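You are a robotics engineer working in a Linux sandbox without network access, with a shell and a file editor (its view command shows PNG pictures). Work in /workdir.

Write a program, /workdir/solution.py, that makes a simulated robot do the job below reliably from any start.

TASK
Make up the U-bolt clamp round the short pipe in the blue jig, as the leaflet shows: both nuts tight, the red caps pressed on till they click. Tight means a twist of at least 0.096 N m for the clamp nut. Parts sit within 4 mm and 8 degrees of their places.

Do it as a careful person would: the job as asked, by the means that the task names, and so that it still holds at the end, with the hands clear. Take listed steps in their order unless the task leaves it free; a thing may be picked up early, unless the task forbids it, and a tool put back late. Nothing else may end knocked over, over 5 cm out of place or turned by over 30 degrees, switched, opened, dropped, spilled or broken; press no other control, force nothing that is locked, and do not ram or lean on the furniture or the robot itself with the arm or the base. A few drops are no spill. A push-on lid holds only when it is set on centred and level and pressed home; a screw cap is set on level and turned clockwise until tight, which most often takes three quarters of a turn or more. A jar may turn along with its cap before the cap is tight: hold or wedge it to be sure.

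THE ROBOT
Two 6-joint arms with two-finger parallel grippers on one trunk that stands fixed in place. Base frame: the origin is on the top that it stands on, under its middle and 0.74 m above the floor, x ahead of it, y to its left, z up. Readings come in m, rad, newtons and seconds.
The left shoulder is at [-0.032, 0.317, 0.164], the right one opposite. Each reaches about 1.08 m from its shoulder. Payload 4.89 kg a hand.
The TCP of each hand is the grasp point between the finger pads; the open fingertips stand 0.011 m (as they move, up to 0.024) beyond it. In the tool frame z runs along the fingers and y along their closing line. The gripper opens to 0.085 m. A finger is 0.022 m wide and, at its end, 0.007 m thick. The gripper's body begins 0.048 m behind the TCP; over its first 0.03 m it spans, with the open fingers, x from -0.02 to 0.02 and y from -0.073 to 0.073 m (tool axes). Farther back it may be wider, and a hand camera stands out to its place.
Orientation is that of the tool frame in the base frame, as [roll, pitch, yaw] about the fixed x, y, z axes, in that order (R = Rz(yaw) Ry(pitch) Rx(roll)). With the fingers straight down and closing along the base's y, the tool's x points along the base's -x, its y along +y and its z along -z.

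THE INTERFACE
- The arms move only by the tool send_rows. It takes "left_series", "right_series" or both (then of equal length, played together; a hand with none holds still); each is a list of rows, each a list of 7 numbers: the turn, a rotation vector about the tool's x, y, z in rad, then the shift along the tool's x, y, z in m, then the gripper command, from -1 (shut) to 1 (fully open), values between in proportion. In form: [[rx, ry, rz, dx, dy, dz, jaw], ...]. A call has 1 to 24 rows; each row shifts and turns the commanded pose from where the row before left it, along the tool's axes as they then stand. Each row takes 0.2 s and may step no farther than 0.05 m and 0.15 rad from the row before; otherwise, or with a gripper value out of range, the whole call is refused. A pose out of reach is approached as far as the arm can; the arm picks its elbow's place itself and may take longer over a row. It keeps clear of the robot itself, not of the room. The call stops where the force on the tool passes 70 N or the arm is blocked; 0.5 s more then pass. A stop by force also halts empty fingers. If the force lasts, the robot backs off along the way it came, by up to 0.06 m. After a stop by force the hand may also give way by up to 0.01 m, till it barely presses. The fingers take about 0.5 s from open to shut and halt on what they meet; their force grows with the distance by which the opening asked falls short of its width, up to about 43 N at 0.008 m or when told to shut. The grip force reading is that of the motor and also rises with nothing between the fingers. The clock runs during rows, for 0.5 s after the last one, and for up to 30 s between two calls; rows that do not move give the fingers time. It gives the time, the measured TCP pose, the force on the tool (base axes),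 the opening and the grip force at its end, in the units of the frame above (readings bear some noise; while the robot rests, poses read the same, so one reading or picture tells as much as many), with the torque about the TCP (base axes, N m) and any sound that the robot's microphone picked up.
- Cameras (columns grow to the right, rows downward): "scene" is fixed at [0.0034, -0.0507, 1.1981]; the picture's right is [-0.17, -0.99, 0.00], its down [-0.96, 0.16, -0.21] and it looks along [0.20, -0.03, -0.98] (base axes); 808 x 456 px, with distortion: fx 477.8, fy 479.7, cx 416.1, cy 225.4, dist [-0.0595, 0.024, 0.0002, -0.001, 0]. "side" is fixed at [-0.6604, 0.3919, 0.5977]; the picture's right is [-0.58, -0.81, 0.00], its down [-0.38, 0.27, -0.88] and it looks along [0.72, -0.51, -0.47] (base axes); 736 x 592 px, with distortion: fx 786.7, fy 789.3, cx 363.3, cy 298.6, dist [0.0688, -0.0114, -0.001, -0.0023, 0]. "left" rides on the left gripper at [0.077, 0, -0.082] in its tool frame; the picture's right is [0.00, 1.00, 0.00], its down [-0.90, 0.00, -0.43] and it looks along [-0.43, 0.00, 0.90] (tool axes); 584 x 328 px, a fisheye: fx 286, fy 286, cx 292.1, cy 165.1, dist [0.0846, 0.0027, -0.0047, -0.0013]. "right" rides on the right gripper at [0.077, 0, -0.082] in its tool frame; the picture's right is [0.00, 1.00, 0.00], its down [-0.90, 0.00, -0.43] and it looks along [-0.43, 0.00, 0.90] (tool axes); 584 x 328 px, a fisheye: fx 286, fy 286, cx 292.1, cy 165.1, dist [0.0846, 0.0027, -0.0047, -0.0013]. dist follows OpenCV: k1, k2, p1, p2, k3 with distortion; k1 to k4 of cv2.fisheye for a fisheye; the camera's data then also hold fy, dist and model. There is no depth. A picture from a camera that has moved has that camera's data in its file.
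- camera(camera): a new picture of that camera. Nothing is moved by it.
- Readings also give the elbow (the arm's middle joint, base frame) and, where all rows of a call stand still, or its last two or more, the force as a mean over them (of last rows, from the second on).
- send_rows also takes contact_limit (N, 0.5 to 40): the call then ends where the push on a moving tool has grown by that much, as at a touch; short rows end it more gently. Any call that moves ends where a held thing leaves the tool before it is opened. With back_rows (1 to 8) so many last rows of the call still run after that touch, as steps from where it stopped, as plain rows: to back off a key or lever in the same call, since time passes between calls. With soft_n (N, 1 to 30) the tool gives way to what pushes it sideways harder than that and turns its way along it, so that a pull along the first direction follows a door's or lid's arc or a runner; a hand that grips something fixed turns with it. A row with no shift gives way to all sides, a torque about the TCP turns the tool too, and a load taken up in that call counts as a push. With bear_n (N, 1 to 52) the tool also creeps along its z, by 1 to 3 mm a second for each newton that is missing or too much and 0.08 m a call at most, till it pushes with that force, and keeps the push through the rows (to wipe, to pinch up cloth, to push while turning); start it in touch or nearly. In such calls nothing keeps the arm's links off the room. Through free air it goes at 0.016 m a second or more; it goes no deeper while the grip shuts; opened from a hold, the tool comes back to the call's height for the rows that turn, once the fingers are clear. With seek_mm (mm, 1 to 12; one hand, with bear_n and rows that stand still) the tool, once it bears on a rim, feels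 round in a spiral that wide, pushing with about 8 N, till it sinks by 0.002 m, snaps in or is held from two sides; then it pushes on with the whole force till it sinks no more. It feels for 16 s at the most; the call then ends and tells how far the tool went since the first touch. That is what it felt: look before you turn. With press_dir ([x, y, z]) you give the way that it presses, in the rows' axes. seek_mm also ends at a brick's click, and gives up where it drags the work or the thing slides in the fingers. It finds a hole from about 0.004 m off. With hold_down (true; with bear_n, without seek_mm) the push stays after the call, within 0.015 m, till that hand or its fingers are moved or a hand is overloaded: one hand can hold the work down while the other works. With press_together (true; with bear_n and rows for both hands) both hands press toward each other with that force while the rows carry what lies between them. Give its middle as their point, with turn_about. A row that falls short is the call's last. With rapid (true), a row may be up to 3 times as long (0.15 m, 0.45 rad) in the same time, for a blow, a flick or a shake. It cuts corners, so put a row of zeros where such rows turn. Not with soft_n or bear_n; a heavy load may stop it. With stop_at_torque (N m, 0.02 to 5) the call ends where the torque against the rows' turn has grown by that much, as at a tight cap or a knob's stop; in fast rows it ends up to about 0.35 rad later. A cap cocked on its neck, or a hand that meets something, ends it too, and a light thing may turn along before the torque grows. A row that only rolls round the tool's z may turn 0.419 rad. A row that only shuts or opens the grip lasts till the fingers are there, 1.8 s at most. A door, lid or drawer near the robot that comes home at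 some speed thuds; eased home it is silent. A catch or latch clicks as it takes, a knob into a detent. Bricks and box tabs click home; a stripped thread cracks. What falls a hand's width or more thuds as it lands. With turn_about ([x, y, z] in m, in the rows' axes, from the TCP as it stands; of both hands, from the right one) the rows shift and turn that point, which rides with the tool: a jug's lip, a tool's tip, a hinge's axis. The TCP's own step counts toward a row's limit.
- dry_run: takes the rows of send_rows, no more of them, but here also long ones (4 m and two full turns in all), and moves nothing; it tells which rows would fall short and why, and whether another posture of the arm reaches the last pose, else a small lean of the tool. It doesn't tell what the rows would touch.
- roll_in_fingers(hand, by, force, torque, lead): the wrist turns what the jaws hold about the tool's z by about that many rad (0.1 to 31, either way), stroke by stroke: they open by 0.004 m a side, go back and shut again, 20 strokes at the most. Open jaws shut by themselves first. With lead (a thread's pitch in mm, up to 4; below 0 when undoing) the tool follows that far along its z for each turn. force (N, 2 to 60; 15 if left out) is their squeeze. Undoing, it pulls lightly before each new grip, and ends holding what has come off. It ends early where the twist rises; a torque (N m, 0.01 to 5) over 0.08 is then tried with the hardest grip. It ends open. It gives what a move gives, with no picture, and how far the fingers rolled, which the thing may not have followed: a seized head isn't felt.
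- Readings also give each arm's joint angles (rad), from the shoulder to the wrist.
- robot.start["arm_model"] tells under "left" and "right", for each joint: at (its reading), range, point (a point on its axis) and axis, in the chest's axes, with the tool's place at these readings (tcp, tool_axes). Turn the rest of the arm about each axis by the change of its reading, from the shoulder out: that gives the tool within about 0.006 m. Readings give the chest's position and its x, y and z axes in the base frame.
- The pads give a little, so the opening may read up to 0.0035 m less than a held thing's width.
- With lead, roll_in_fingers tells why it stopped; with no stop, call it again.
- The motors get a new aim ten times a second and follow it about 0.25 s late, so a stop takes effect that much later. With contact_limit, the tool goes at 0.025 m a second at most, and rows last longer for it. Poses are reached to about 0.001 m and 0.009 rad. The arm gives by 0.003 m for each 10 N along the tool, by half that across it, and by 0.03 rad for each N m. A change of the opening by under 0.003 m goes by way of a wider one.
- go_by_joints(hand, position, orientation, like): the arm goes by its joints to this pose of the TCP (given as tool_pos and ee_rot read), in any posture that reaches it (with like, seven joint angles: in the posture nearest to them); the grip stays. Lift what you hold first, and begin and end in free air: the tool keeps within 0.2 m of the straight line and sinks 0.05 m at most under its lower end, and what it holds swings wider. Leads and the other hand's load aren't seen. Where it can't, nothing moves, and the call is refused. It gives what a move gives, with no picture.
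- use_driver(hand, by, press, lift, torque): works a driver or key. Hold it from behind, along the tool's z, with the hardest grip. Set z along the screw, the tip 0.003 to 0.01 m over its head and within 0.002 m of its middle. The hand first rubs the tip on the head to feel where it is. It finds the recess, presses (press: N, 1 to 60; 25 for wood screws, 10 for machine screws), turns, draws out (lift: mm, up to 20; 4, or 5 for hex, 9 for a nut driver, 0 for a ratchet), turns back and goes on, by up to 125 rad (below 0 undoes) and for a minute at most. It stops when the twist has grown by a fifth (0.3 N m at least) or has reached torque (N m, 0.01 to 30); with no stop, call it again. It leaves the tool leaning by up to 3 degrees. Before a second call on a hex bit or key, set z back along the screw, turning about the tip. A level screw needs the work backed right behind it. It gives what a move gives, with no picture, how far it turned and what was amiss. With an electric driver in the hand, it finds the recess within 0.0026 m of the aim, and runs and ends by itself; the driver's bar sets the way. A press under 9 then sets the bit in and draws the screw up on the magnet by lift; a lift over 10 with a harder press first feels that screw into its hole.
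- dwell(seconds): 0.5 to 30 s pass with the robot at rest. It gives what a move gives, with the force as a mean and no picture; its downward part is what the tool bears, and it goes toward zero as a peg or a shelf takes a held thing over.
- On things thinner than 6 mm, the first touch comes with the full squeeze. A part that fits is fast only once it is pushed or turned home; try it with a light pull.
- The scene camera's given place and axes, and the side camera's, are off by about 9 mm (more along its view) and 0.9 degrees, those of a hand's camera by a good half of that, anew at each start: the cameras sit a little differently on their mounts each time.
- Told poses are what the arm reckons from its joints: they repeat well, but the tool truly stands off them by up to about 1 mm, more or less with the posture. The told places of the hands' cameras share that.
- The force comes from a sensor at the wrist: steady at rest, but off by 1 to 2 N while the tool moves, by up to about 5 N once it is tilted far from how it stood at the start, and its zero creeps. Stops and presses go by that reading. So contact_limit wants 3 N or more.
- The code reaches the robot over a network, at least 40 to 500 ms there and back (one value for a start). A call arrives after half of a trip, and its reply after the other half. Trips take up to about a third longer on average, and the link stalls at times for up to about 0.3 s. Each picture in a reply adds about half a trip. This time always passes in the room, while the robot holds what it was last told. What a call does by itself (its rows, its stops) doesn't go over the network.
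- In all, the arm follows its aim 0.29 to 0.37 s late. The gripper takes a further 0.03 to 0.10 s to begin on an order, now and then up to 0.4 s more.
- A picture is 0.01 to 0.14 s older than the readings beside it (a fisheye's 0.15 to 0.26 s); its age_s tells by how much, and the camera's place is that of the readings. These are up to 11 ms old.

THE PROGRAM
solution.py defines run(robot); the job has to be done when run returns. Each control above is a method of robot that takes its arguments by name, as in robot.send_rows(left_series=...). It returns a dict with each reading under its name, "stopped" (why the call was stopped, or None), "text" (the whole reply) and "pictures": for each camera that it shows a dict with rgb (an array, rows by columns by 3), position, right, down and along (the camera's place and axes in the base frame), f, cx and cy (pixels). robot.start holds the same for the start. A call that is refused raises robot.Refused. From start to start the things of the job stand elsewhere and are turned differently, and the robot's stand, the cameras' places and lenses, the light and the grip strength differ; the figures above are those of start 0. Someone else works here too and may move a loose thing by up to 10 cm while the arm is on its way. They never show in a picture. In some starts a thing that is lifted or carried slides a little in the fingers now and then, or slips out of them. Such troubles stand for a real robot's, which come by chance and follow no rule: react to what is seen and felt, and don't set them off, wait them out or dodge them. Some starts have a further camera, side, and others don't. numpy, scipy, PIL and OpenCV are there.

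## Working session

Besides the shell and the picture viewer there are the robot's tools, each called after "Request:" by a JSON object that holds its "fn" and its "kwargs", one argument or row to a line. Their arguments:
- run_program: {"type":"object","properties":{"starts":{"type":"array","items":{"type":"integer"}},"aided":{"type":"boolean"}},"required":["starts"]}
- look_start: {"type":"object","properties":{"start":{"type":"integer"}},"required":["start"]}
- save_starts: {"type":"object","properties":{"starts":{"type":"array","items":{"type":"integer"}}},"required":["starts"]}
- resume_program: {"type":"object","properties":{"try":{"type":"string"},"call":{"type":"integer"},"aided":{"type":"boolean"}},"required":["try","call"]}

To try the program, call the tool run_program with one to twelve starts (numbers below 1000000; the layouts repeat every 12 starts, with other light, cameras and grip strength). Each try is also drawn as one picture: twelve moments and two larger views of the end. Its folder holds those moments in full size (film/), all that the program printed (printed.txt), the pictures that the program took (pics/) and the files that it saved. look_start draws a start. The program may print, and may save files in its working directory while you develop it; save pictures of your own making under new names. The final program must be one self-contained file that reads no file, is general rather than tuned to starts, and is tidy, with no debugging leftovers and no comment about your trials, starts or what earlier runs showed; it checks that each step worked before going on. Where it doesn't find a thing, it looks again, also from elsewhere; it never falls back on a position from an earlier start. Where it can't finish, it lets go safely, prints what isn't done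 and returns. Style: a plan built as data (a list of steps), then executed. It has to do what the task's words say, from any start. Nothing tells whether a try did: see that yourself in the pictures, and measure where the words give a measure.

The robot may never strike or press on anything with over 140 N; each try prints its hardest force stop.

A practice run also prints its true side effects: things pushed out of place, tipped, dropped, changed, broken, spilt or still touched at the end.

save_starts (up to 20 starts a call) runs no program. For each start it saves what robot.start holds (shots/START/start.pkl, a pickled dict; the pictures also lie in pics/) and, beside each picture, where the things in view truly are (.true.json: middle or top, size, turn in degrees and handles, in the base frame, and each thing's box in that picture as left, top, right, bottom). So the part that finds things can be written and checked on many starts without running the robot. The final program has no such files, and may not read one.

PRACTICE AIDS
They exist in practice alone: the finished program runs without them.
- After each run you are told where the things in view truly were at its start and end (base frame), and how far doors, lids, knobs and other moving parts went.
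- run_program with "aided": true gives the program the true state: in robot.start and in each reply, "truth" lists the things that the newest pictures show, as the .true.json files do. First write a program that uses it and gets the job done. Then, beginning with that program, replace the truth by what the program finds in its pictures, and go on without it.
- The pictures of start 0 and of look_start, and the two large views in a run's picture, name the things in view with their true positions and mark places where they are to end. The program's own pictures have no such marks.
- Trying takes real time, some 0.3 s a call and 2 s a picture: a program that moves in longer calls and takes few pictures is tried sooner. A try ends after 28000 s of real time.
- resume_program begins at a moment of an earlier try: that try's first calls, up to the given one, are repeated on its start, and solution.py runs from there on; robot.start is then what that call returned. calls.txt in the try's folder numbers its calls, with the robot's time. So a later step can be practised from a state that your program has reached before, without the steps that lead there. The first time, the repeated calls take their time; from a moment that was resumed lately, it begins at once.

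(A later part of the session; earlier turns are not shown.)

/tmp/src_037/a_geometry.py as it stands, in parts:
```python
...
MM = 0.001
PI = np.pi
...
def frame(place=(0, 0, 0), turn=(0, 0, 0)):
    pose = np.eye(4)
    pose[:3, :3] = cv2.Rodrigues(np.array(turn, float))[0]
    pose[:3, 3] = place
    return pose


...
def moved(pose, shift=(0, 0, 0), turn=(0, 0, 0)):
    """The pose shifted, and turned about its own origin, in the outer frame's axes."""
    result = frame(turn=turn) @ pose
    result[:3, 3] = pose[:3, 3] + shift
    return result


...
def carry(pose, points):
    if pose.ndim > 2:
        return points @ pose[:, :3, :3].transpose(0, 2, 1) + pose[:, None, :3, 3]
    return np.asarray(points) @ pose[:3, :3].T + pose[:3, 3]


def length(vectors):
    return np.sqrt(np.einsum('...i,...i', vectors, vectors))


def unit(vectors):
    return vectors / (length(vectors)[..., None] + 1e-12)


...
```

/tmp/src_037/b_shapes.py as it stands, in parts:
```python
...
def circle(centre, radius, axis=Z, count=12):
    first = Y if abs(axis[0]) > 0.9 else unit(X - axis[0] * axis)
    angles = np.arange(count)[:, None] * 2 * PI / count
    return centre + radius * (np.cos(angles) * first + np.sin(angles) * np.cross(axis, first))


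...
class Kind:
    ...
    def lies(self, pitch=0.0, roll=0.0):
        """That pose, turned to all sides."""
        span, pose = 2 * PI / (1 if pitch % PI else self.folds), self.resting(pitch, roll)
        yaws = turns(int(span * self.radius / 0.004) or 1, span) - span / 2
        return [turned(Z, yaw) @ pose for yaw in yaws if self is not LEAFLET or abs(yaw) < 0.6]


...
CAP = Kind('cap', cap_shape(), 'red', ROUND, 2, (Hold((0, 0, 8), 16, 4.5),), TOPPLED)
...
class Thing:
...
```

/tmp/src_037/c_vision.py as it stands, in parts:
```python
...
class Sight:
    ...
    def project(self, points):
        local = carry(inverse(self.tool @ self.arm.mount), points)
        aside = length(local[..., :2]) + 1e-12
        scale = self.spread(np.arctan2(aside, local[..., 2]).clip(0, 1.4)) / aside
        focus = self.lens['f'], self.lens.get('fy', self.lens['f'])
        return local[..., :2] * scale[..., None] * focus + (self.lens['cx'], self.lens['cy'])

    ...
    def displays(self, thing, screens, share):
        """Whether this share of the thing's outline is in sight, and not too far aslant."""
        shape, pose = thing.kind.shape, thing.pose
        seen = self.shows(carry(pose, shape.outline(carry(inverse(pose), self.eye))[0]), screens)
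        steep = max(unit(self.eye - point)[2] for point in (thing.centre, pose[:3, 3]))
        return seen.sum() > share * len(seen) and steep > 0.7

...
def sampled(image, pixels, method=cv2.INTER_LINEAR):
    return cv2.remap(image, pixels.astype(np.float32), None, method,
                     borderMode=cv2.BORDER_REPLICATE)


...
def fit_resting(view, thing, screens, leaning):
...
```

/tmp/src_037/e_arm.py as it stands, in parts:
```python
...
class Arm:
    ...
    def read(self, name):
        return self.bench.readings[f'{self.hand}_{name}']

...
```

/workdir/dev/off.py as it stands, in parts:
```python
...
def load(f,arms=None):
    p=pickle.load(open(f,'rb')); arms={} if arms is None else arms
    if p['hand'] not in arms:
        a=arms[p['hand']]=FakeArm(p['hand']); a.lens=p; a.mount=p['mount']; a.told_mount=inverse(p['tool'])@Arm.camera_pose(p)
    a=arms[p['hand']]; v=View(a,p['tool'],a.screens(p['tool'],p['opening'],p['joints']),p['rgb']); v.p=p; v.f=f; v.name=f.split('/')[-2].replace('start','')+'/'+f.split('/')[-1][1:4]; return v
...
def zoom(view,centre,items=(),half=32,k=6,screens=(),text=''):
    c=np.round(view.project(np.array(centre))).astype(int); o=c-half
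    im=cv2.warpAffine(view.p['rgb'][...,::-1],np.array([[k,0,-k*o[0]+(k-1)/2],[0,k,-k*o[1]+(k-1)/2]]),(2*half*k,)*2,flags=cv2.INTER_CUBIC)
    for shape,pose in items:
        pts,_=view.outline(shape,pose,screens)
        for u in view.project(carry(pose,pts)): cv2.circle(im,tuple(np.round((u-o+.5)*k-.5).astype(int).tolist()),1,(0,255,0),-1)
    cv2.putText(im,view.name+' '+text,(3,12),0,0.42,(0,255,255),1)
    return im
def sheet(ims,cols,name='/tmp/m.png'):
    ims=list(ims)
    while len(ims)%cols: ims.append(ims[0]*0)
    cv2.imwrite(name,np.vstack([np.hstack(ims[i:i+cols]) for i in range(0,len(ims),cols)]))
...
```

```bash
cd /workdir && awk '/^STEP put on the right nut/{p=1} /^STEP run both/{p=0} /^STEP put on the right cap/{p=1} p{print}' runs/038_start54/log.txt | grep -v "keep.*\(board\|holder\|rest\)\|AIM\|settle" | head -170 | cut -c1-200
```

```text
STEP put on the right nut #225
#226 jaws<may_descend<choose_grasp l 372.2 cpu49 [214.4 -18.6 140.5] F [0.2, 0.6, -0.7] op 0.0275 0.0  
#227 DRY may_follow<may_descend<choose_grasp 0.095 m and 0.0 rad; no clear posture reaches the last pose from here; it does with the tool turned by [-0.244, -0.454, 0.07] rad about the base axes)
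#228 jaws<may_descend<choose_grasp l 373.3 cpu50 [214.4 -18.6 140.5] F [0.1, 0.6, -0.7] op 0.0275 0.1  
#229 DRY may_follow<may_descend<choose_grasp .082 m and 0.0 rad; no clear posture reaches the last pose from here; it does with the tool turned by [-0.122, -0.227, 0.035] rad about the base axes)
#230 jaws<may_descend<choose_grasp l 374.3 cpu50 [214.4 -18.6 140.5] F [0.3, 0.7, -0.6] op 0.0275 0.2  
#231 DRY may_follow<may_descend<choose_grasp 0.077 m and 0.0 rad; no clear posture reaches the last pose from here; it does with the tool turned by [-0.122, -0.227, 0.07] rad about the base axes)
#232 jaws<may_descend<choose_grasp l 375.4 cpu50 [214.4 -18.6 140.5] F [0.4, 0.8, -0.3] op 0.0275 0.1  
#233 DRY may_follow<may_descend<choose_grasp  0.087 m and 0.0 rad; no clear posture reaches the last pose from here; it does with the tool turned by [-0.052, -0.262, 0.0] rad about the base axes)
#234 jaws<may_descend<choose_grasp l 376.5 cpu50 [214.4 -18.6 140.5] F [0.3, 0.9, -0.6] op 0.0275 0.1  
#235 DRY may_follow<may_descend<choose_grasp .073 m and 0.0 rad; no clear posture reaches the last pose from here; it does with the tool turned by [-0.244, 0.052, -0.105] rad about the base axes)
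#236 jaws<may_descend<choose_grasp l 377.6 cpu50 [214.4 -18.6 140.5] F [0.2, 1.1, -0.3] op 0.0275 0.1  
#237 DRY may_follow<may_descend<choose_grasp y 0.077 m and 0.0 rad; no clear posture reaches the last pose from here; it does with the tool turned by [0.07, -0.209, 0.14] rad about the base axes)
#238 jaws<may_descend<choose_grasp l 379.1 cpu50 [214.4 -18.6 140.4] F [0.3, 0.9, -0.4] op 0.0378 0.2  
#239 DRY may_follow<may_descend<choose_grasp nd would fall short: row 19 (row 19: the arm would meet the other arm; short by 0.093 m and 0.0 rad; another posture of the arm reaches the last pose)
#240 jaws<may_descend<choose_grasp l 380.4 cpu50 [214.4 -18.6 140.4] F [0.4, 1.2, -0.2] op 0.0285 0.1  
#241 DRY may_follow<may_descend<choose_grasp y 0.102 m and 0.0 rad; no clear posture reaches the last pose from here; it does with the tool turned by [0.0, -0.262, 0.035] rad about the base axes)
#242 jaws<may_descend<choose_grasp l 381.7 cpu50 [214.4 -18.6 140.3] F [0.0, 1.6, -0.4] op 0.0378 0.0  
#243 DRY may_follow<may_descend<choose_grasp nd would fall short: row 21 (row 21: the arm would meet the other arm; short by 0.065 m and 0.0 rad; another posture of the arm reaches the last pose)
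#244 jaws<may_descend<choose_grasp l 383.0 cpu50 [214.4 -18.6 140.3] F [0.0, 1.8, -0.5] op 0.0285 0.0  
#245 DRY may_follow<may_descend<choose_grasp y 0.108 m and 0.0 rad; no clear posture reaches the last pose from here; it does with the tool turned by [0.0, -0.262, 0.035] rad about the base axes)
#246 jaws<may_descend<choose_grasp l 384.3 cpu50 [214.3 -18.7 140.3] F [0.1, 1.8, -0.2] op 0.0378 0.0  
#247 DRY may_follow<may_descend<choose_grasp would fall short: row 13 (row 13: the arm would meet the robot's body; short by 0.074 m and 0.0 rad; another posture of the arm reaches the last pose)
#248 jaws<may_descend<choose_grasp l 385.6 cpu51 [214.3 -18.7 140.2] F [-0.1, 1.6, -0.3] op 0.0285 0.1  
#249 DRY may_follow<may_descend<choose_grasp nd would fall short: row 15 (row 15: the arm would meet the other arm; short by 0.114 m and 0.0 rad; no clear posture reaches the last pose from here)
#250 jaws<may_descend<choose_grasp l 386.7 cpu51 [214.3 -18.7 140.2] F [0.1, 1.6, -0.4] op 0.0285 0.1  
#251 DRY may_follow<may_descend<choose_grasp nd would fall short: row 17 (row 17: the arm would meet the other arm; short by 0.091 m and 0.0 rad; another posture of the arm reaches the last pose)
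#252 jaws<may_descend<choose_grasp l 387.8 cpu51 [214.3 -18.6 140.2] F [-0.1, 1.5, -0.3] op 0.0285 0.0  
#253 DRY may_follow<may_descend<choose_grasp ow 12, 13, 14, 15, 16, 17 (row 12: the arm would meet the other arm; short by 0.023 m and 0.035 rad; another posture of the arm reaches the last pose)
#254 jaws<may_descend<choose_grasp l 389.0 cpu51 [214.3 -18.7 140.2] F [0.0, 1.7, -0.6] op 0.0285 0.1  
#255 DRY may_follow<may_descend<choose_grasp would fall short: row 17 (row 17: the arm would meet the robot's body; short by 0.076 m and 0.0 rad; another posture of the arm reaches the last pose)
#257 follow<park<may_descend l 395.2 cpu51 [-100.3  216.4  708.8] F [0.7, 0.4, 0.4] op 0.0285 0.1  
#258 follow<park<may_descend l 396.8 cpu51 [-125.5  152.9  694. ] F [0.1, 0.8, 0.1] op 0.0285 0.0  
#259 jaws<may_descend<choose_grasp r 398.1 cpu51 [-219.7 -306.4  699.9] F [-0.3, -0.4, 0.5] op 0.0378 0.0  
#260 DRY may_follow<may_descend<choose_grasp would fall short: row 12 (row 12: the arm would meet the robot's body; short by 0.069 m and 0.0 rad; another posture of the arm reaches the last pose)
#261 jaws<may_descend<choose_grasp l 399.1 cpu52 [-125.4  153.   694.2] F [0.5, 1.0, 0.1] op 0.0285 0.1  
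#262 DRY may_follow<may_descend<choose_grasp nd would fall short: row 22 (row 22: the arm would meet the other arm; short by 0.074 m and 0.0 rad; another posture of the arm reaches the last pose)
#263 jaws<may_descend<choose_grasp l 400.3 cpu52 [-125.4  153.   694.2] F [0.4, 1.0, -0.1] op 0.0285 0.0  
#264 DRY may_follow<may_descend<choose_grasp short: row 18, 19, 20, 21 (row 18: the arm would meet the other arm; short by 0.063 m and 0.105 rad; another posture of the arm reaches the last pose)
#265 jaws<may_descend<choose_grasp l 401.9 cpu52 [-125.4  153.   694.2] F [0.3, 0.9, 0.2] op 0.0285 0.0  
#266 DRY may_follow<may_descend<choose_grasp rt: row 18, 19, 20, 21, 22 (row 18: the arm would meet the other arm; short by 0.011 m and 0.07 rad; another posture of the arm reaches the last pose)
#267 jaws<may_descend<choose_grasp r 403.6 cpu53 [-219.7 -306.4  699.8] F [-0.2, -0.6, 0.5] op 0.0288 0.1  
#268 DRY may_follow<may_descend<choose_grasp  would fall short: row 12 (row 12: the arm would meet the robot's body; short by 0.07 m and 0.0 rad; another posture of the arm reaches the last pose)
SETBACK neither hand can get at the nut
#270 follow<travel<search l 411.1 cpu55 [ 77.9  39.2 614.6] F [-0.4, 0.9, 0.6] op 0.0048 0.1  
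#271 follow<travel<search l 415.0 cpu55 [ 100.9 -179.8  200.8] F [1.0, -0.2, 0.5] op 0.0048 0.0  
#272 look search<fetch<mount
    keep v272 cap [  86.8 -160.3] 0.81 err 0.4
    keep v272 cap [ 137.8 -319.9] 0.87 err 0.3
    scan v272 nut [ -19.4 -346.4] 0.82 err 0.7
#273 jaws<may_descend<choose_grasp l 417.4 cpu56 [ 100.9 -179.7  200.7] F [0.9, 0.3, 0.8] op 0.0269 0.0  
#274 DRY may_follow<may_descend<choose_grasp  0.092 m and 0.0 rad; no clear posture reaches the last pose from here; it does with the tool turned by [-0.506, -0.157, 0.0] rad about the base axes)
#275 jaws<may_descend<choose_grasp l 418.6 cpu56 [ 100.9 -179.7  200.7] F [1.0, 0.2, 0.5] op 0.0269 0.1  
#276 DRY may_follow<may_descend<choose_grasp .077 m and 0.0 rad; no clear posture reaches the last pose from here; it does with the tool turned by [-0.122, -0.227, 0.035] rad about the base axes)
#277 jaws<may_descend<choose_grasp l 419.6 cpu56 [ 100.9 -179.7  200.7] F [0.4, 0.3, 0.7] op 0.0269 0.1  
#278 DRY may_follow<may_descend<choose_grasp .082 m and 0.0 rad; no clear posture reaches the last pose from here; it does with the tool turned by [-0.244, 0.052, -0.052] rad about the base axes)
#279 jaws<may_descend<choose_grasp l 420.6 cpu56 [ 100.9 -179.7  200.7] F [0.5, 0.4, 0.6] op 0.0269 0.1  
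#280 DRY may_follow<may_descend<choose_grasp 0.075 m and 0.0 rad; no clear posture reaches the last pose from here; it does with the tool turned by [-0.122, -0.227, 0.07] rad about the base axes)
#281 jaws<may_descend<choose_grasp l 421.8 cpu56 [ 100.9 -179.7  200.7] F [0.7, 0.3, 0.6] op 0.0269 0.1  
#282 DRY may_follow<may_descend<choose_grasp .071 m and 0.0 rad; no clear posture reaches the last pose from here; it does with the tool turned by [-0.244, 0.052, -0.105] rad about the base axes)
#283 jaws<may_descend<choose_grasp l 423.0 cpu56 [ 100.9 -179.7  200.7] F [0.2, 0.4, 0.8] op 0.0269 0.1  
#284 DRY may_follow<may_descend<choose_grasp would fall short: row 20 (row 20: the arm would meet the robot's body; short by 0.075 m and 0.0 rad; another posture of the arm reaches the last pose)
#285 jaws<may_descend<choose_grasp l 424.4 cpu56 [ 100.9 -179.7  200.7] F [0.6, 0.4, 0.8] op 0.0381 0.1  
#286 DRY may_follow<may_descend<choose_grasp nd would fall short: row 12 (row 12: the arm would meet the other arm; short by 0.086 m and 0.0 rad; another posture of the arm reaches the last pose)
#287 jaws<may_descend<choose_grasp l 425.8 cpu57 [ 100.9 -179.7  200.7] F [0.3, 0.4, 0.6] op 0.0288 0.0  
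#288 DRY may_follow<may_descend<choose_grasp y 0.098 m and 0.0 rad; no clear posture reaches the last pose from here; it does with the tool turned by [0.0, -0.262, 0.035] rad about the base axes)
#289 jaws<may_descend<choose_grasp l 427.1 cpu57 [ 100.9 -179.7  200.7] F [0.2, 0.3, 0.7] op 0.0381 0.1  
#290 DRY may_follow<may_descend<choose_grasp nd would fall short: row 11 (row 11: the arm would meet the other arm; short by 0.042 m and 0.0 rad; another posture of the arm reaches the last pose)
#291 jaws<may_descend<choose_grasp l 428.3 cpu57 [ 100.9 -179.7  200.7] F [0.5, 0.3, 0.6] op 0.0288 0.0  
#292 DRY may_follow<may_descend<choose_grasp y 0.106 m and 0.0 rad; no clear posture reaches the last pose from here; it does with the tool turned by [0.0, -0.262, 0.035] rad about the base axes)
#293 jaws<may_descend<choose_grasp l 429.6 cpu57 [ 100.9 -179.7  200.7] F [0.8, 0.4, 0.6] op 0.0381 0.1  
#294 DRY may_follow<may_descend<choose_grasp would fall short: row 16 (row 16: the arm would meet the robot's body; short by 0.071 m and 0.0 rad; another posture of the arm reaches the last pose)
#295 jaws<may_descend<choose_grasp l 430.9 cpu57 [ 100.9 -179.7  200.7] F [0.4, 0.1, 0.8] op 0.0288 0.2  
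#296 DRY may_follow<may_descend<choose_grasp nd would fall short: row 13 (row 13: the arm would meet the other arm; short by 0.111 m and 0.0 rad; no clear posture reaches the last pose from here)
#297 jaws<may_descend<choose_grasp l 432.0 cpu57 [ 100.9 -179.7  200.7] F [0.5, 0.0, 0.9] op 0.0288 0.0  
#298 DRY may_follow<may_descend<choose_grasp nd would fall short: row 11 (row 11: the arm would meet the other arm; short by 0.086 m and 0.0 rad; another posture of the arm reaches the last pose)
#299 jaws<may_descend<choose_grasp l 433.1 cpu57 [ 100.9 -179.7  200.7] F [0.2, 0.0, 0.9] op 0.0288 0.0  
#300 DRY may_follow<may_descend<choose_grasp would fall short: row 15 (row 15: the arm would meet the robot's body; short by 0.074 m and 0.0 rad; another posture of the arm reaches the last pose)
#301 jaws<may_descend<choose_grasp l 434.2 cpu57 [ 100.9 -179.7  200.7] F [0.4, 0.0, 0.5] op 0.0288 0.1  
#302 DRY may_follow<may_descend<choose_grasp would fall short: row 12 (row 12: the arm would meet the robot's body; short by 0.074 m and 0.0 rad; another posture of the arm reaches the last pose)
#304 follow<park<may_descend l 440.1 cpu57 [-43.3 152.9 713.9] F [0.3, 0.0, -0.3] op 0.0288 0.1  
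#305 follow<park<may_descend l 444.1 cpu57 [-125.2  155.8  693.9] F [0.7, 0.9, 0.4] op 0.0288 0.1  
#306 jaws<may_descend<choose_grasp r 445.2 cpu57 [-219.7 -306.5  699.8] F [-0.1, -0.1, 0.1] op 0.0378 0.0  
#307 DRY may_follow<may_descend<choose_grasp would fall short: row 12 (row 12: the arm would meet the robot's body; short by 0.069 m and 0.0 rad; another posture of the arm reaches the last pose)
#308 jaws<may_descend<choose_grasp l 446.2 cpu57 [-125.1  155.8  694. ] F [0.3, 1.1, 0.0] op 0.0288 0.1  
GRASP nut left (0, 0, 5) relay tight [ -28. -338.   26.] [ 0.14 -0.13 -0.98]
#311 follow<travel<pick_up l 452.5 cpu58 [  44.2 -267.1  366.5] F [0.0, 0.6, -0.1] op 0.0288 0.0  
#312 follow<travel<pick_up l 455.0 cpu58 [ -28.9 -338.4  150.7] F [0.2, 0.5, -0.6] op 0.0288 0.1  
#313 look pick_up<pick_up<fetch
    keep v313 cap [  87.1 -159.7] 0.85 err 0.3
    keep v313 nut [ -19.  -346.2] 0.67 err 0.8
#314 feel<pick_up<pick_up l 459.6 cpu58 [ -29.7 -338.4   83.1] F [-0.1, 0.1, -0.4] op 0.0288 0.1  {'left hand out of reach, approached as far as the arm can': 'row 18 (row 18: the arm would meet the o
SETBACK the left arm fell short
#315 jaws<release<back_off l 460.5 cpu58 [ -29.7 -338.4   83.3] F [-0.1, 0.6, -0.4] op 0.0288 0.0  
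#316 glide<rise<back_off l 462.0 cpu58 [ -29.7 -338.4  149.8] F [0.0, -0.2, -0.4] op 0.0288 0.0  
#317 jaws<may_descend<choose_grasp l 464.5 cpu59 [ -29.7 -338.4  149.7] F [0.2, 0.1, -0.4] op 0.0269 0.0  
#318 DRY may_follow<may_descend<choose_grasp hand would fall short: row 6 (row 6: the arm would meet the other arm; short by 0.099 m and 0.0 rad; no clear posture reaches the last pose from here)
#319 jaws<may_descend<choose_grasp l 465.5 cpu59 [ -29.7 -338.4  149.7] F [0.3, 0.2, -0.1] op 0.0269 0.1  
#320 DRY may_follow<may_descend<choose_grasp would fall short: row 18 (row 18: the arm would meet the robot's body; short by 0.075 m and 0.0 rad; another posture of the arm reaches the last pose)
#321 jaws<may_descend<choose_grasp l 466.6 cpu59 [ -29.7 -338.4  149.7] F [0.6, 0.1, -0.3] op 0.0269 0.1  
#322 DRY may_follow<may_descend<choose_grasp .071 m and 0.0 rad; no clear posture reaches the last pose from here; it does with the tool turned by [-0.192, -0.157, -0.07] rad about the base axes)
#323 jaws<may_descend<choose_grasp l 467.6 cpu59 [ -29.7 -338.4  149.7] F [0.3, 0.2, -0.6] op 0.0269 0.1  
#324 DRY may_follow<may_descend<choose_grasp 0.075 m and 0.0 rad; no clear posture reaches the last pose from here; it does with the tool turned by [0.087, -0.227, 0.105] rad about the base axes)
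#325 jaws<may_descend<choose_grasp l 468.7 cpu59 [ -29.7 -338.4  149.7] F [-0.1, 0.2, -0.4] op 0.0269 0.0  
#326 DRY may_follow<may_descend<choose_grasp .089 m and 0.0 rad; no clear posture reaches the last pose from here; it does with the tool turned by [-0.105, -0.244, 0.035] rad about the base axes)
#327 jaws<may_descend<choose_grasp l 469.9 cpu59 [ -29.6 -338.4  149.7] F [-0.2, -0.2, -0.2] op 0.0269 0.0  
#328 DRY may_follow<may_descend<choose_grasp 0.075 m and 0.0 rad; no clear posture reaches the last pose from here; it does with the tool turned by [0.105, -0.244, 0.052] rad about the base axes)
#330 follow<park<may_descend l 476.4 cpu60 [ 14.8 103.4 691. ] F [0.5, 0.5, 0.3] op 0.0269 0.1  
#331 follow<park<may_descend l 479.7 cpu60 [-125.3  156.5  692.9] F [0.9, 1.3, 0.4] op 0.0269 0.1  
#332 jaws<may_descend<choose_grasp r 480.7 cpu60 [-219.8 -306.5  699.8] F [0.2, 0.5, 0.4] op 0.0378 0.1  
#333 DRY may_follow<may_descend<choose_grasp would fall short: row 12 (row 12: the arm would meet the robot's body; short by 0.067 m and 0.0 rad; another posture of the arm reaches the last pose)
#334 jaws<may_descend<choose_grasp l 482.4 cpu60 [-125.2  156.5  692.9] F [0.9, 1.1, -0.1] op 0.0288 0.1  
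#335 DRY may_follow<may_descend<choose_grasp  short: row 16, 17, 18, 19 (row 16: the arm would meet the other arm; short by 0.064 m and 0.07 rad; another posture of the arm reaches the last pose)
#336 jaws<may_descend<choose_grasp l 483.9 cpu61 [-125.2  156.5  692.9] F [1.1, 1.0, 0.0] op 0.0288 0.1  
#337 DRY may_follow<may_descend<choose_grasp .04 m and 0.017 rad; no clear posture reaches the last pose from here; it does with the tool turned by [0.035, -0.262, 0.035] rad about the base axes)
#338 jaws<may_descend<choose_grasp l 485.4 cpu61 [-125.2  156.5  692.9] F [1.2, 0.9, 0.2] op 0.0288 0.1  
#339 DRY may_follow<may_descend<choose_grasp would fall short: row 21 (row 21: the arm would meet the robot's body; short by 0.074 m and 0.0 rad; another posture of the arm reaches the last pose)
#340 jaws<may_descend<choose_grasp l 486.5 cpu61 [-125.2  156.5  692.9] F [1.1, 1.2, 0.2] op 0.0288 0.1  
#341 DRY may_follow<may_descend<choose_grasp  would fall short: row 18 (row 18: the arm would meet the robot's body; short by 0.07 m and 0.0 rad; another posture of the arm reaches the last pose)
#342 jaws<may_descend<choose_grasp r 488.2 cpu62 [-219.8 -306.5  699.8] F [0.2, 0.3, 0.4] op 0.0288 0.1  
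#343 DRY may_follow<may_descend<choose_grasp would fall short: row 12 (row 12: the arm would meet the robot's body; short by 0.067 m and 0.0 rad; another posture of the arm reaches the last pose)
#344 jaws<may_descend<choose_grasp l 489.2 cpu62 [-125.2  156.5  692.9] F [1.0, 1.2, 0.4] op 0.0288 0.1  
#345 DRY may_follow<may_descend<choose_grasp 0.103 m and 0.0 rad; no clear posture reaches the last pose from here; it does with the tool turned by [0.035, -0.262, 0.035] rad about the base axes)
#346 jaws<may_descend<choose_grasp l 490.4 cpu62 [-125.2  156.5  692.9] F [0.9, 1.2, 0.1] op 0.0288 0.0  
#347 DRY may_follow<may_descend<choose_grasp would fall short: row 18 (row 18: the arm would meet the robot's body; short by 0.071 m and 0.0 rad; another posture of the arm reaches the last pose)
#348 jaws<may_descend<choose_grasp l 492.0 cpu62 [-125.2  156.5  692.9] F [1.0, 0.6, 1.0] op 0.0381 0.0  
#349 DRY may_follow<may_descend<choose_grasp .095 m and 0.0 rad; no clear posture reaches the last pose from here; it does with the tool turned by [-0.209, 0.157, -0.052] rad about the base axes)
#350 jaws<may_descend<choose_grasp l 493.4 cpu63 [-125.2  156.5  692.9] F [1.0, 0.7, 0.6] op 0.0288 0.1  
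#351 DRY may_follow<may_descend<choose_grasp .094 m and 0.0 rad; no clear posture reaches the last pose from here; it does with the tool turned by [-0.209, 0.157, -0.052] rad about the base axes)
#352 jaws<may_descend<choose_grasp l 494.9 cpu63 [-125.2  156.5  692.9] F [0.9, 0.9, 0.8] op 0.0381 0.0  
#353 DRY may_follow<may_descend<choose_grasp nd would fall short: row 22 (row 22: the arm would meet the other arm; short by 0.082 m and 0.0 rad; another posture of the arm reaches the last pose)
#354 jaws<may_descend<choose_grasp l 496.2 cpu63 [-125.2  156.5  692.9] F [0.6, 0.7, 0.5] op 0.0288 0.0  
#355 DRY may_follow<may_descend<choose_grasp nd would fall short: row 21 (row 21: the arm would meet the other arm; short by 0.079 m and 0.0 rad; another posture of the arm reaches the last pose)
SETBACK neither hand can get at the nut
#357 follow<travel<search l 504.1 cpu65 [ 105.1 -144.7  401.6] F [0.7, 1.0, 1.6] op 0.0035 0.0  
#358 follow<travel<search l 506.2 cpu65 [ 101.5 -179.2  200.4] F [1.2, 1.1, 1.0] op 0.0035 0.1  
#359 look search<fetch<mount
    keep v359 cap [  86.9 -160. ] 0.80 err 0.1
    keep v359 cap [ 138.  -319.6] 0.88 err 0.4
    scan v359 nut [ -19.3 -346.1] 0.79 err 0.9
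#360 jaws<may_descend<choose_grasp l 508.8 cpu67 [ 101.5 -179.1  200.5] F [0.7, 0.8, 1.2] op 0.0269 0.1  
#361 DRY may_follow<may_descend<choose_grasp would fall short: row 20 (row 20: the arm would meet the robot's body; short by 0.074 m and 0.0 rad; another posture of the arm reaches the last pose)
#362 jaws<may_descend<choose_grasp l 509.8 cpu67 [ 101.5 -179.1  200.5] F [0.7, 1.0, 1.1] op 0.0269 0.0  
#363 DRY may_follow<may_descend<choose_grasp .068 m and 0.0 rad; no clear posture reaches the last pose from here; it does with the tool turned by [-0.244, 0.052, -0.105] rad about the base axes)
#364 jaws<may_descend<choose_grasp l 510.9 cpu67 [ 101.5 -179.1  200.5] F [0.9, 1.1, 1.3] op 0.0269 0.1  
#365 DRY may_follow<may_descend<choose_grasp 0.075 m and 0.0 rad; no clear posture reaches the last pose from here; it does with the tool turned by [0.087, -0.227, 0.105] rad about the base axes)
#366 jaws<may_descend<choose_grasp l 512.0 cpu67 [ 101.5 -179.1  200.5] F [0.6, 1.5, 0.9] op 0.0269 0.0  
#367 DRY may_follow<may_descend<choose_grasp .091 m and 0.0 rad; no clear posture reaches the last pose from here; it does with the tool turned by [-0.105, -0.227, 0.035] rad about the base axes)
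#368 jaws<may_descend<choose_grasp l 513.1 cpu67 [ 101.5 -179.1  200.5] F [1.0, 0.9, 0.9] op 0.0269 0.1  
#369 DRY may_follow<may_descend<choose_grasp 12 m and 0.017 rad; no clear posture reaches the last pose from here; it does with the tool turned by [-0.244, 0.052, -0.052] rad about the base axes)
#370 jaws<may_descend<choose_grasp l 514.1 cpu67 [ 101.5 -179.1  200.5] F [0.7, 1.1, 1.3] op 0.0269 0.0  
#371 DRY may_follow<may_descend<choose_grasp 0.075 m and 0.0 rad; no clear posture reaches the last pose from here; it does with the tool turned by [0.087, -0.244, 0.052] rad about the base axes)
#373 follow<park<may_descend l 520.5 cpu68 [-77.1 192.4 731.2] F [0.1, 0.2, -0.7] op 0.0269 0.0  
#374 follow<park<may_descend l 522.1 cpu68 [-122.1  154.2  695.5] F [0.4, 0.5, -0.6] op 0.0269 0.0  
#375 jaws<may_descend<choose_grasp r 523.4 cpu68 [-219.8 -306.5  699.7] F [-0.3, 0.5, 0.1] op 0.0378 0.1  
#376 DRY may_follow<may_descend<choose_grasp would fall short: row 12 (row 12: the arm would meet the robot's body; short by 0.067 m and 0.0 rad; another posture of the arm reaches the last pose)
#377 jaws<may_descend<choose_grasp l 525.2 cpu68 [-122.1  154.2  695.5] F [0.7, 0.9, -0.9] op 0.0288 0.0  
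#378 DRY may_follow<may_descend<choose_grasp 007 m and 0.017 rad; no clear posture reaches the last pose from here; it does with the tool turned by [-0.506, -0.07, -0.14] rad about the base axes)
#379 jaws<may_descend<choose_grasp l 526.7 cpu68 [-122.1  154.2  695.5] F [0.6, 0.6, -0.6] op 0.0378 0.1  
#380 DRY may_follow<may_descend<choose_grasp would fall short: row 19 (row 19: the arm would meet the robot's body; short by 0.071 m and 0.0 rad; another posture of the arm reaches the last pose)
#381 jaws<may_descend<choose_grasp l 528.0 cpu68 [-122.1  154.2  695.5] F [0.6, 0.7, -0.5] op 0.0288 0.0  
#382 DRY may_follow<may_descend<choose_grasp all short: row 14, 15, 16 (row 14: the arm would meet the other arm; short by 0.034 m and 0.017 rad; no clear posture reaches the last pose from here)
#383 jaws<may_descend<choose_grasp l 529.4 cpu69 [-122.1  154.2  695.5] F [0.5, 0.5, -0.5] op 0.0288 0.0  
#384 DRY may_follow<may_descend<choose_grasp would fall short: row 20 (row 20: the arm would meet the robot's body; short by 0.074 m and 0.0 rad; another posture of the arm reaches the last pose)
#385 jaws<may_descend<choose_grasp l 530.5 cpu69 [-122.1  154.2  695.5] F [0.5, 0.6, -0.6] op 0.0288 0.1  
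#386 DRY may_follow<may_descend<choose_grasp .11 m and 0.0 rad; no clear posture reaches the last pose from here; it does with the tool turned by [-0.262, -0.017, -0.035] rad about the base axes)
#387 jaws<may_descend<choose_grasp l 531.6 cpu69 [-122.1  154.2  695.5] F [0.9, 0.7, -0.6] op 0.0288 0.0  
#388 DRY may_follow<may_descend<choose_grasp short: row 19, 20, 21, 22 (row 19: the arm would meet the other arm; short by 0.039 m and 0.209 rad; another posture of the arm reaches the last pose)
#389 jaws<may_descend<choose_grasp r 533.4 cpu69 [-219.8 -306.5  699.7] F [-0.1, 0.1, 0.0] op 0.0288 0.1  
#390 DRY may_follow<may_descend<choose_grasp would fall short: row 12 (row 12: the arm would meet the robot's body; short by 0.069 m and 0.0 rad; another posture of the arm reaches the last pose)
```

```bash
cd /workdir && grep -n "GRASP\|SETBACK\|STEP" runs/038_start54/log.txt | sed -n '14,60p' | cut -c1-150; for d in runs/*_start{6,18,30,42}; do echo $d $(grep -c DRY $d/log.txt 2>/dev/null); grep "GRASP nut" $d/log.txt 2>/dev/null; done; awk '/^STEP put on the right cap/{p=1} p{print}' runs/038_start54/log.txt | grep "scan\|DRY\|thud" | cut -c1-190 | head -20
```

```text
324:GRASP nut left 0 plain roomy [ 100. -229.   26.] [ 0.  0. -1.]
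362:STEP put on the right nut #225
405:SETBACK neither hand can get at the nut
447:GRASP nut left (0, 0, 5) relay tight [ -28. -338.   26.] [ 0.14 -0.13 -0.98]
454:SETBACK the left arm fell short
495:SETBACK neither hand can get at the nut
544:SETBACK neither hand can get at the nut
574:GRASP nut left (0, 0, 5) relay roomy [ -26. -340.   27.] [ 0.28 -0.26 -0.92]
604:GRASP nut left 0 plain roomy [ 112. -192.   26.] [-0. -0. -1.]
641:STEP run both nuts down #480
672:STEP tighten both nuts #507
729:STEP put on the left cap #562
731:GRASP cap left 0 plain roomy [  87. -160.   27.] [-0. -0. -1.]
766:STEP put on the right cap #587
772:GRASP cap left 0 relay roomy [ 141. -318.   27.] [-0.14 -0.14 -0.98]
788:SETBACK the cap slipped out of the fingers
798:SETBACK neither hand can get at the cap
804:SETBACK neither hand can get at the cap
810:SETBACK neither hand can get at the cap
816:SETBACK neither hand can get at the cap
823:SETBACK neither hand can get at the cap
829:SETBACK neither hand can get at the cap
835:SETBACK neither hand can get at the cap
836:STEP let go #626
runs/*_start6
runs/*_start18
runs/014_start30 0
runs/024_start30 0
GRASP nut left plain roomy [ 102. -230.   26.] [ 0.  0. -1.]
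GRASP nut left relay tight [ -32. -344.   26.] [ 0.19 -0.05 -0.98]
GRASP nut left relay tight [ -24. -335.   26.] [ 0.06 -0.19 -0.98]
GRASP nut left relay tight [ -24. -335.   26.] [ 0.07 -0.18 -0.98]
GRASP nut left relay tight [ -24. -335.   26.] [ 0.07 -0.18 -0.98]
GRASP nut left relay tight [ -23. -339.   26.] [ 0.09 -0.17 -0.98]
GRASP nut left relay tight [ -24. -335.   26.] [ 0.07 -0.18 -0.98]
GRASP nut left relay tight [ -24. -335.   26.] [ 0.07 -0.18 -0.98]
GRASP nut left relay tight [ -24. -335.   26.] [ 0.06 -0.18 -0.98]
runs/025_start30 0
runs/026_start30 0
runs/030_start30 27
GRASP nut left 0 plain roomy [ 102. -229.   26.] [ 0.  0. -1.]
GRASP nut left (0, 0, 5) relay tight [ -29. -339.   26.] [ 0.14 -0.13 -0.98]
GRASP nut left (0, 0, 5) relay roomy [ -26. -341.   27.] [ 0.29 -0.24 -0.92]
GRASP nut left 0 plain roomy [ 112. -193.   26.] [-0.  0. -1.]
runs/*_start42
#589 DRY may_follow<may_descend<choose_grasp  0.071 m and 0.0 rad; no clear posture reaches the last pose from here; it does with the tool turned by [-0.192, -0.192, 0.0] rad about the base 
#591 DRY may_follow<may_descend<choose_grasp  by 0.073 m and 0.0 rad; no clear posture reaches the last pose from here; it does with the tool turned by [0.07, 0.244, 0.0] rad about the base 
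#607 follow<travel<put_down l 1166.5 cpu79 [ 165.  -217.   149.6] F [1.6, 0.2, -1.5] op 0.0048 0.1 stopped in row 7 (left hand): the held thing left the tool; the commanded pose is now the m
    scan v614 cap [  -0.4 -322.2] 0.54 err 2.5
    scan v614 cap [   0.4 -323.5] 0.77 err 1.7
    scan v616 cap [  -0.1 -323.7] 0.63 err 2.2
    scan v616 cap [   0.6 -323.6] 0.84 err 1.5
    scan v618 cap [  -0.3 -323.7] 0.64 err 2.4
    scan v618 cap [   0.4 -323.6] 0.83 err 1.7
    scan v620 cap [  -0.4 -323.9] 0.61 err 2.5
    scan v620 cap [   0.5 -323.7] 0.84 err 1.7
    scan v622 cap [  -0.4 -323.8] 0.66 err 2.6
    scan v622 cap [   0.3 -323.8] 0.84 err 1.9
    scan v622 cap [  -0.  -323.9] 0.84 err 2.2
    scan v624 cap [  -0.3 -323.7] 0.57 err 2.4
    scan v624 cap [   0.5 -323.7] 0.83 err 1.6
    scan v626 cap [  -0.3 -323.9] 0.62 err 2.5
    scan v626 cap [   0.4 -323.8] 0.84 err 1.8
```

```bash
cd /workdir && cat /tmp/sv.py; cat dev/feas.py dev/off.py dev/resume.py dev/case.py dev/ed.py; ls runs/038_start54/*.pkl | tail -12; ls runs/038_start54/film
```

```text
exec(open('/workdir/dev/off.py').read())
ims=[]
for a in sys.argv[1:]:
    d,n=a.split(':'); v=load(glob.glob(f'/workdir/runs/{d}/v{int(n):03d}*')[0]); ims.append(v.p['rgb'][...,::-1].copy())
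sheet(ims,2)
exec(open('/workdir/dev/off.py').read())
class R:
    class Refused(Exception): pass
    def __init__(s,i): s.start=pickle.load(open(f'/workdir/shots/{i}/start.pkl','rb'))
    def camera(s,camera): return s.start
Arm.may_descend=lambda *a:True
def layout(i):
    seen={(t['name'],tuple(np.round(t['centre'],2))):t for t in lay.things(i)}
    for d in glob.glob('/workdir/runs/01[34]_*')+glob.glob('/workdir/runs/00[345]_*'):
        if startno(d)%12==i:
            for f in glob.glob(d+'/v*.pkl'):
                for t in pickle.load(open(f,'rb')).get('truth') or []:
                    if 'centre' in t: seen[t['name'],tuple(np.round(t['centre'],2))]=t
    b=Bench(R(i)); J=truejig(f'start{i}'); b.things=[Thing(JIG,J)]
    for t in seen.values():
        for k in LOOSE:
            if t['name']==NAMES.get(k.name,k.name) and not any(length(o.pose[:2,3]-t['centre'][:2])<.01 for o in b.known(k)): b.things.append(Thing(k,truepose(t)))
        if t['name']=='leaflet' and b.missing(LEAFLET): b.things.append(Thing(LEAFLET,truepose(t)@frame(-.0965*X)))
    for a in b.arms: a.jig=J; b.readings[a.hand+'_joint angles']=np.insert(PARKED[a.hand],2,0)
    return b
if __name__=='__main__':
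  for i in map(int,sys.argv[1:]):
    b=layout(i); out=[]; t0=time.time()
    for st in PLAN:
        if st.action is mount and b.known(st.kind):
            try: g=choose_grasp(b,st)
            except Setback as e: out.append('!!'+str(e)); continue
            b.things.remove(g.thing); a=g.arm; s=f'{st.kind.name}:{a.hand[0]}{len(seats(a,st,st.kind.holds[0].tool()))}'+('' if g.roomy else ' tight')
            if not g.final or g.tool[2,2]>-.99:
                a.load=g.thing; a.grip=inverse(g.local); s+=f' tilt{np.arccos(-g.tool[2,2]):.1f} {(a.grip[:3,3]*1000).round(0)} {g.thing.pose[:2,3]}->{"" if g.final else free_place(a)[:2,3]}'; a.load=None
            b.mounted[st]=Thing(st.kind,a.jig@st.seat); out.append(s)
    print(i,f'{time.time()-t0:.0f}s',[len(b.jig_lookouts(a)) for a in b.arms],[k.name for k in LOOSE if b.missing(k)],' | '.join(out),flush=True)
# offline helpers on saved views
import glob,pickle,sys,time,os
sys.path.insert(0,'/workdir/dev'); import lay
for f in sorted(glob.glob('/workdir/src/*.py')): exec(compile(open(f).read(),f,'exec'))
np.set_printoptions(precision=3,suppress=True,linewidth=220)
NAMES={'U-bolt':'u-bolt','pipe':'short pipe','washer':'clamp washer','nut':'clamp nut','cap':'red thread cap','holder':'black holder'}
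KINDS={k.name:k for k in LOOSE+(JIG,LEAFLET)}
class FakeArm(Arm):
    def __init__(s,hand): s.hand=hand; s.load=None
    @property
    def other(s): return FakeArm('left' if s.hand=='right' else 'right')
def load(f,arms=None):
    p=pickle.load(open(f,'rb')); arms={} if arms is None else arms
    if p['hand'] not in arms:
        a=arms[p['hand']]=FakeArm(p['hand']); a.lens=p; a.mount=p['mount']; a.told_mount=inverse(p['tool'])@Arm.camera_pose(p)
    a=arms[p['hand']]; v=View(a,p['tool'],a.screens(p['tool'],p['opening'],p['joints']),p['rgb']); v.p=p; v.f=f; v.name=f.split('/')[-2].replace('start','')+'/'+f.split('/')[-1][1:4]; return v
def startno(d): return int(d.split('start')[1].split('/')[0].split('_')[0])
def truejig(d):
    l=startno(d)%12; return frame((.14,-.03,0) if l==0 else (.19,-.03,0) if l in(3,5,10) else (.19,-.08,0))
def truepose(t):
    return frame([*t['centre'][:2],max(0,t['foot_top_z'][0]) if t['name']!='short pipe' else t['centre'][2]-.021],Z*(np.radians(t['yaw'])+(0 if t['name']=='saddle' else PI/2)))
def truths(v): return [Thing(k,truepose(t)) for k in LOOSE for t in v.p['truth'] or [] if t['name']==NAMES.get(k.name,k.name)]
def zoom(view,centre,items=(),half=32,k=6,screens=(),text=''):
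    c=np.round(view.project(np.array(centre))).astype(int); o=c-half
    im=cv2.warpAffine(view.p['rgb'][...,::-1],np.array([[k,0,-k*o[0]+(k-1)/2],[0,k,-k*o[1]+(k-1)/2]]),(2*half*k,)*2,flags=cv2.INTER_CUBIC)
    for shape,pose in items:
        pts,_=view.outline(shape,pose,screens)
        for u in view.project(carry(pose,pts)): cv2.circle(im,tuple(np.round((u-o+.5)*k-.5).astype(int).tolist()),1,(0,255,0),-1)
    cv2.putText(im,view.name+' '+text,(3,12),0,0.42,(0,255,255),1)
    return im
def sheet(ims,cols,name='/tmp/m.png'):
    ims=list(ims)
    while len(ims)%cols: ims.append(ims[0]*0)
    cv2.imwrite(name,np.vstack([np.hstack(ims[i:i+cols]) for i in range(0,len(ims),cols)]))
def survey_views(pattern='01[34]_*'):
    M=pickle.load(open('/workdir/dev/mounts.pkl','rb'))
    for d in sorted(glob.glob('/workdir/runs/'+pattern)):
        arms={}
        for f in sorted(glob.glob(d+'/v*.pkl')):
            v=load(f,arms)
            if (d,v.arm.hand) in M and v.tool[2,3]<.3:
                v.arm.mount=M[d,v.arm.hand]; v.T=truths(v); v.fixed=[Thing(JIG,truejig(d))]+[Thing(LEAFLET,p) for n,p in v.p['things'] if n=='leaflet']; yield v
def others(v,t): return [s for o in v.T+v.fixed if o is not t for s in o.solids]
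# development only: rebuild the bench from a saved view, and go on from a step
def rebuilt(robot,d,call):
    f=[f for f in sorted(glob.glob(f'/workdir/runs/{d}/v*.pkl')) if int(f.split('/')[-1][1:4])<=call][-1]; p=pickle.load(open(f,'rb')); cal=pickle.load(open(f'/workdir/runs/{d}/cal.pkl','rb'))
    b=Bench(robot); K={k.name:k for k in LOOSE+(JIG,LEAFLET)}
    for a in b.arms: a.mount,a.jig=cal[a.hand]; a.opening=a.read('opening')
    b.things=[Thing(K[n],P) for n,P in p['things']]
    for s,(n,P) in zip([s for s in PLAN if s.action is mount],p['mounted']): b.mounted[s]=Thing(K[n],P)
    return b
def go_on(b,name,last=None):
    names=[s.name for s in PLAN]
    for s in PLAN[names.index(name):names.index(last)+1 if last else None]:
        if not carry_out(b,s): print('FAILED',s.name); return False
    return True
exec(open('/workdir/dev/case.py').read())
def run(robot):
    go_on(Bench(robot),'find the jig','put the saddle over the legs')
def sub(f,a,b):
    s=open(f).read(); assert a in s,(f,a); open(f,'w').write(s.replace(a,b,1))
def between(f,a,b,new):
    s=open(f).read(); i=s.index(a); j=s.index(b,i); open(f,'w').write(s[:i]+new+s[j:])
G,S,V,M,A,B,H,T=('/workdir/src/'+n+'.py' for n in 'a_geometry b_shapes c_vision d_motion e_arm f_bench g_handling h_task'.split())
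runs/038_start54/v580_insert.pkl
runs/038_start54/v587_inspect.pkl
runs/038_start54/v596_pick_up.pkl
runs/038_start54/v598_pick_up.pkl
runs/038_start54/v611_search.pkl
runs/038_start54/v614_search.pkl
runs/038_start54/v616_search.pkl
runs/038_start54/v618_search.pkl
runs/038_start54/v620_search.pkl
runs/038_start54/v622_search.pkl
runs/038_start54/v624_search.pkl
runs/038_start54/v626_search.pkl
00_0s.png
01_40s.png
02_75s.png
03_127s.png
04_181s.png
05_256s.png
06_319s.png
07_440s.png
08_604s.png
09_929s.png
10_1050s.png
11_1206s.png
```

```bash
cd /workdir && python /tmp/sv.py 038_start54:614 038_start54:313 038_start56:412 038_start56:423 && python - <<'E'
import pickle
p=pickle.load(open('/workdir/runs/038_start54/v614_search.pkl','rb'))
print([t for t in p['truth'] if 'cap' in t['name']])
E
```

```text
[{'name': 'red thread cap', 'centre': [0.002, -0.323, 0.008], 'size': [0.016, 0.016, 0.015], 'yaw': 99.0, 'tilt': 91, 'foot_top_z': [-0.003, 0.019]}, {'name': 'red thread cap', 'centre': [0.191, -0.051, 0.095], 'size': [0.016, 0.016, 0.015], 'yaw': 91.0, 'tilt': 1, 'foot_top_z': [0.088, 0.103]}]
```

View /tmp/m.png

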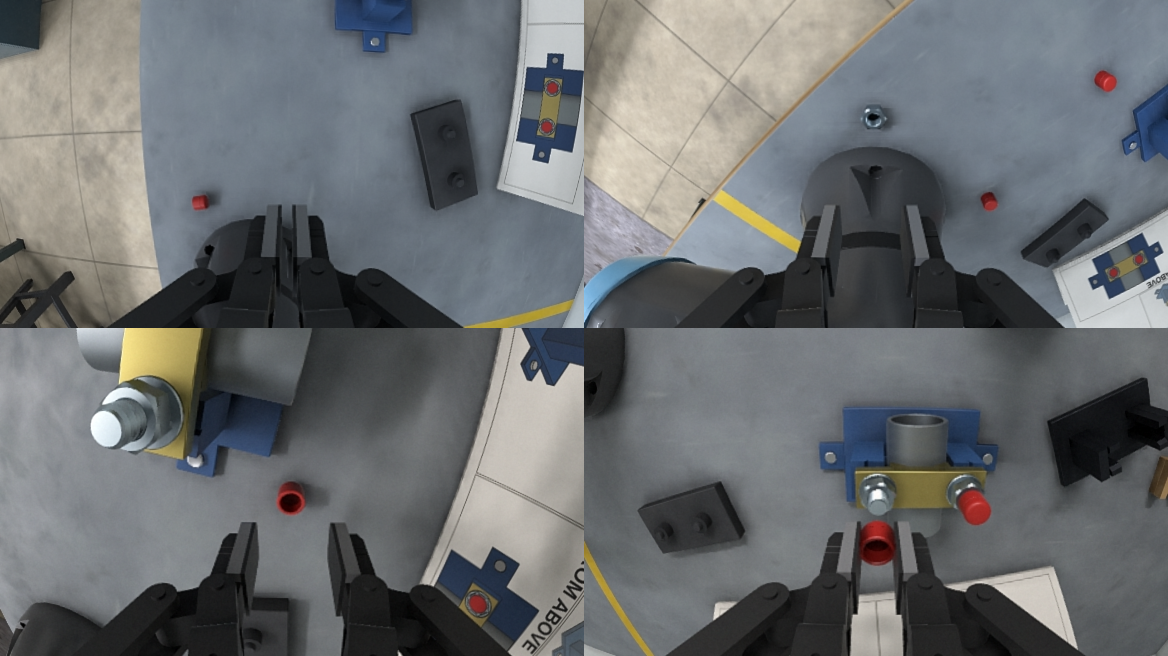

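View /workdir/runs/038_start54/film/08_604s.png

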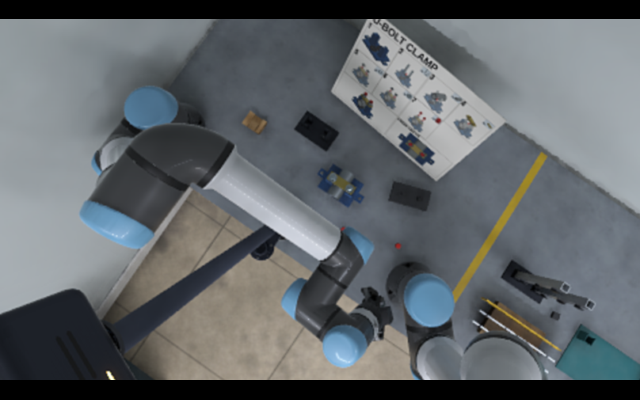

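```bash
cd /workdir && cp -r src /tmp/src_038 && cat > /tmp/mouth.py <<'E'
exec(open('/workdir/dev/off.py').read())
import random
rows=[];ims=[]
fs=sorted(glob.glob('/workdir/runs/03[0-8]*/v*_pick_up.pkl')+glob.glob('/workdir/runs/03[0-8]*/v*_search.pkl'))
random.seed(1)
for f in fs:
    p=pickle.load(open(f,'rb'))
    caps=[t for t in p['truth'] or [] if 'cap' in t['name'] and t['centre'][2]<.02]
    caps=[t for t in caps if t['tilt']>20 or random.random()<.04]
    if not caps: continue
    v=load(f)
    for t in caps:
        c=np.array(t['centre'])*(1,1,0)
        if t['tilt']<20 or t['tilt']>160: G=[frame(c)]
        else: G=[moved(q,c) for q in CAP.lies(PI/2)[:6]]
        if not v.displays(Thing(CAP,G[0]),(),.78): continue
        fd=max((fit_resting(v,Thing(CAP,g),(),False) for g in G),key=lambda f:f.support)
        if fd.support<.45: continue
        pose=fd.pose; facing=unit(v.eye-fd.centre)@pose[:3,2]; end=(0,0,14.4*(facing>0))
        L=[sampled(v.rgb,v.project(carry(pose,circle(end,r)*MM))[None])[0,:,0] for r in (2.5,7)]
        body=sampled(v.rgb,v.project(carry(pose,CAP.shape.cores))[None])[0,:,0]
        rows.append((t['tilt'],facing,np.median(L[0])/np.percentile(L[1],80),np.median(L[0])/np.percentile(body,90),np.median(L[0])/v.grey[0],fd.support,v.name,length(v.eye-fd.centre)))
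        if t['tilt']>20: ims.append(zoom(v,fd.centre,[],half=20,k=4,text='')); cv2.putText(ims[-1],f'{facing:.2f} {rows[-1][3]:.2f} {rows[-1][4]:.2f}',(3,150),0,.45,(255,255,255),1)
pickle.dump(rows,open('/tmp/mouth.pkl','wb'))
R=np.array([r[:6] for r in rows])
for name,m in (('up',R[:,0]<20),('down',R[:,0]>160)):
    print(name,m.sum()); print(np.percentile(R[m],[0,2,50,98,100],axis=0))
print(len(ims)); sheet(ims[::max(1,len(ims)//40)][:40],8)
E
OMP_NUM_THREADS=1 python /tmp/mouth.py
```

```text
up 28
[[0.    0.702 1.011 0.954 1.151 0.675]
 [0.    0.717 1.011 0.955 1.272 0.697]
 [0.    0.883 1.121 0.988 1.533 0.807]
 [0.    0.98  1.166 1.017 1.944 0.867]
 [0.    0.983 1.169 1.017 2.136 0.871]]
down 13
[[180.      0.879   0.217   0.223   0.259   0.55 ]
 [180.      0.882   0.232   0.238   0.263   0.567]
 [180.      0.896   0.374   0.364   0.476   0.701]
 [180.      0.952   0.467   0.478   0.623   0.802]
 [180.      0.952   0.472   0.48    0.624   0.814]]
20
```

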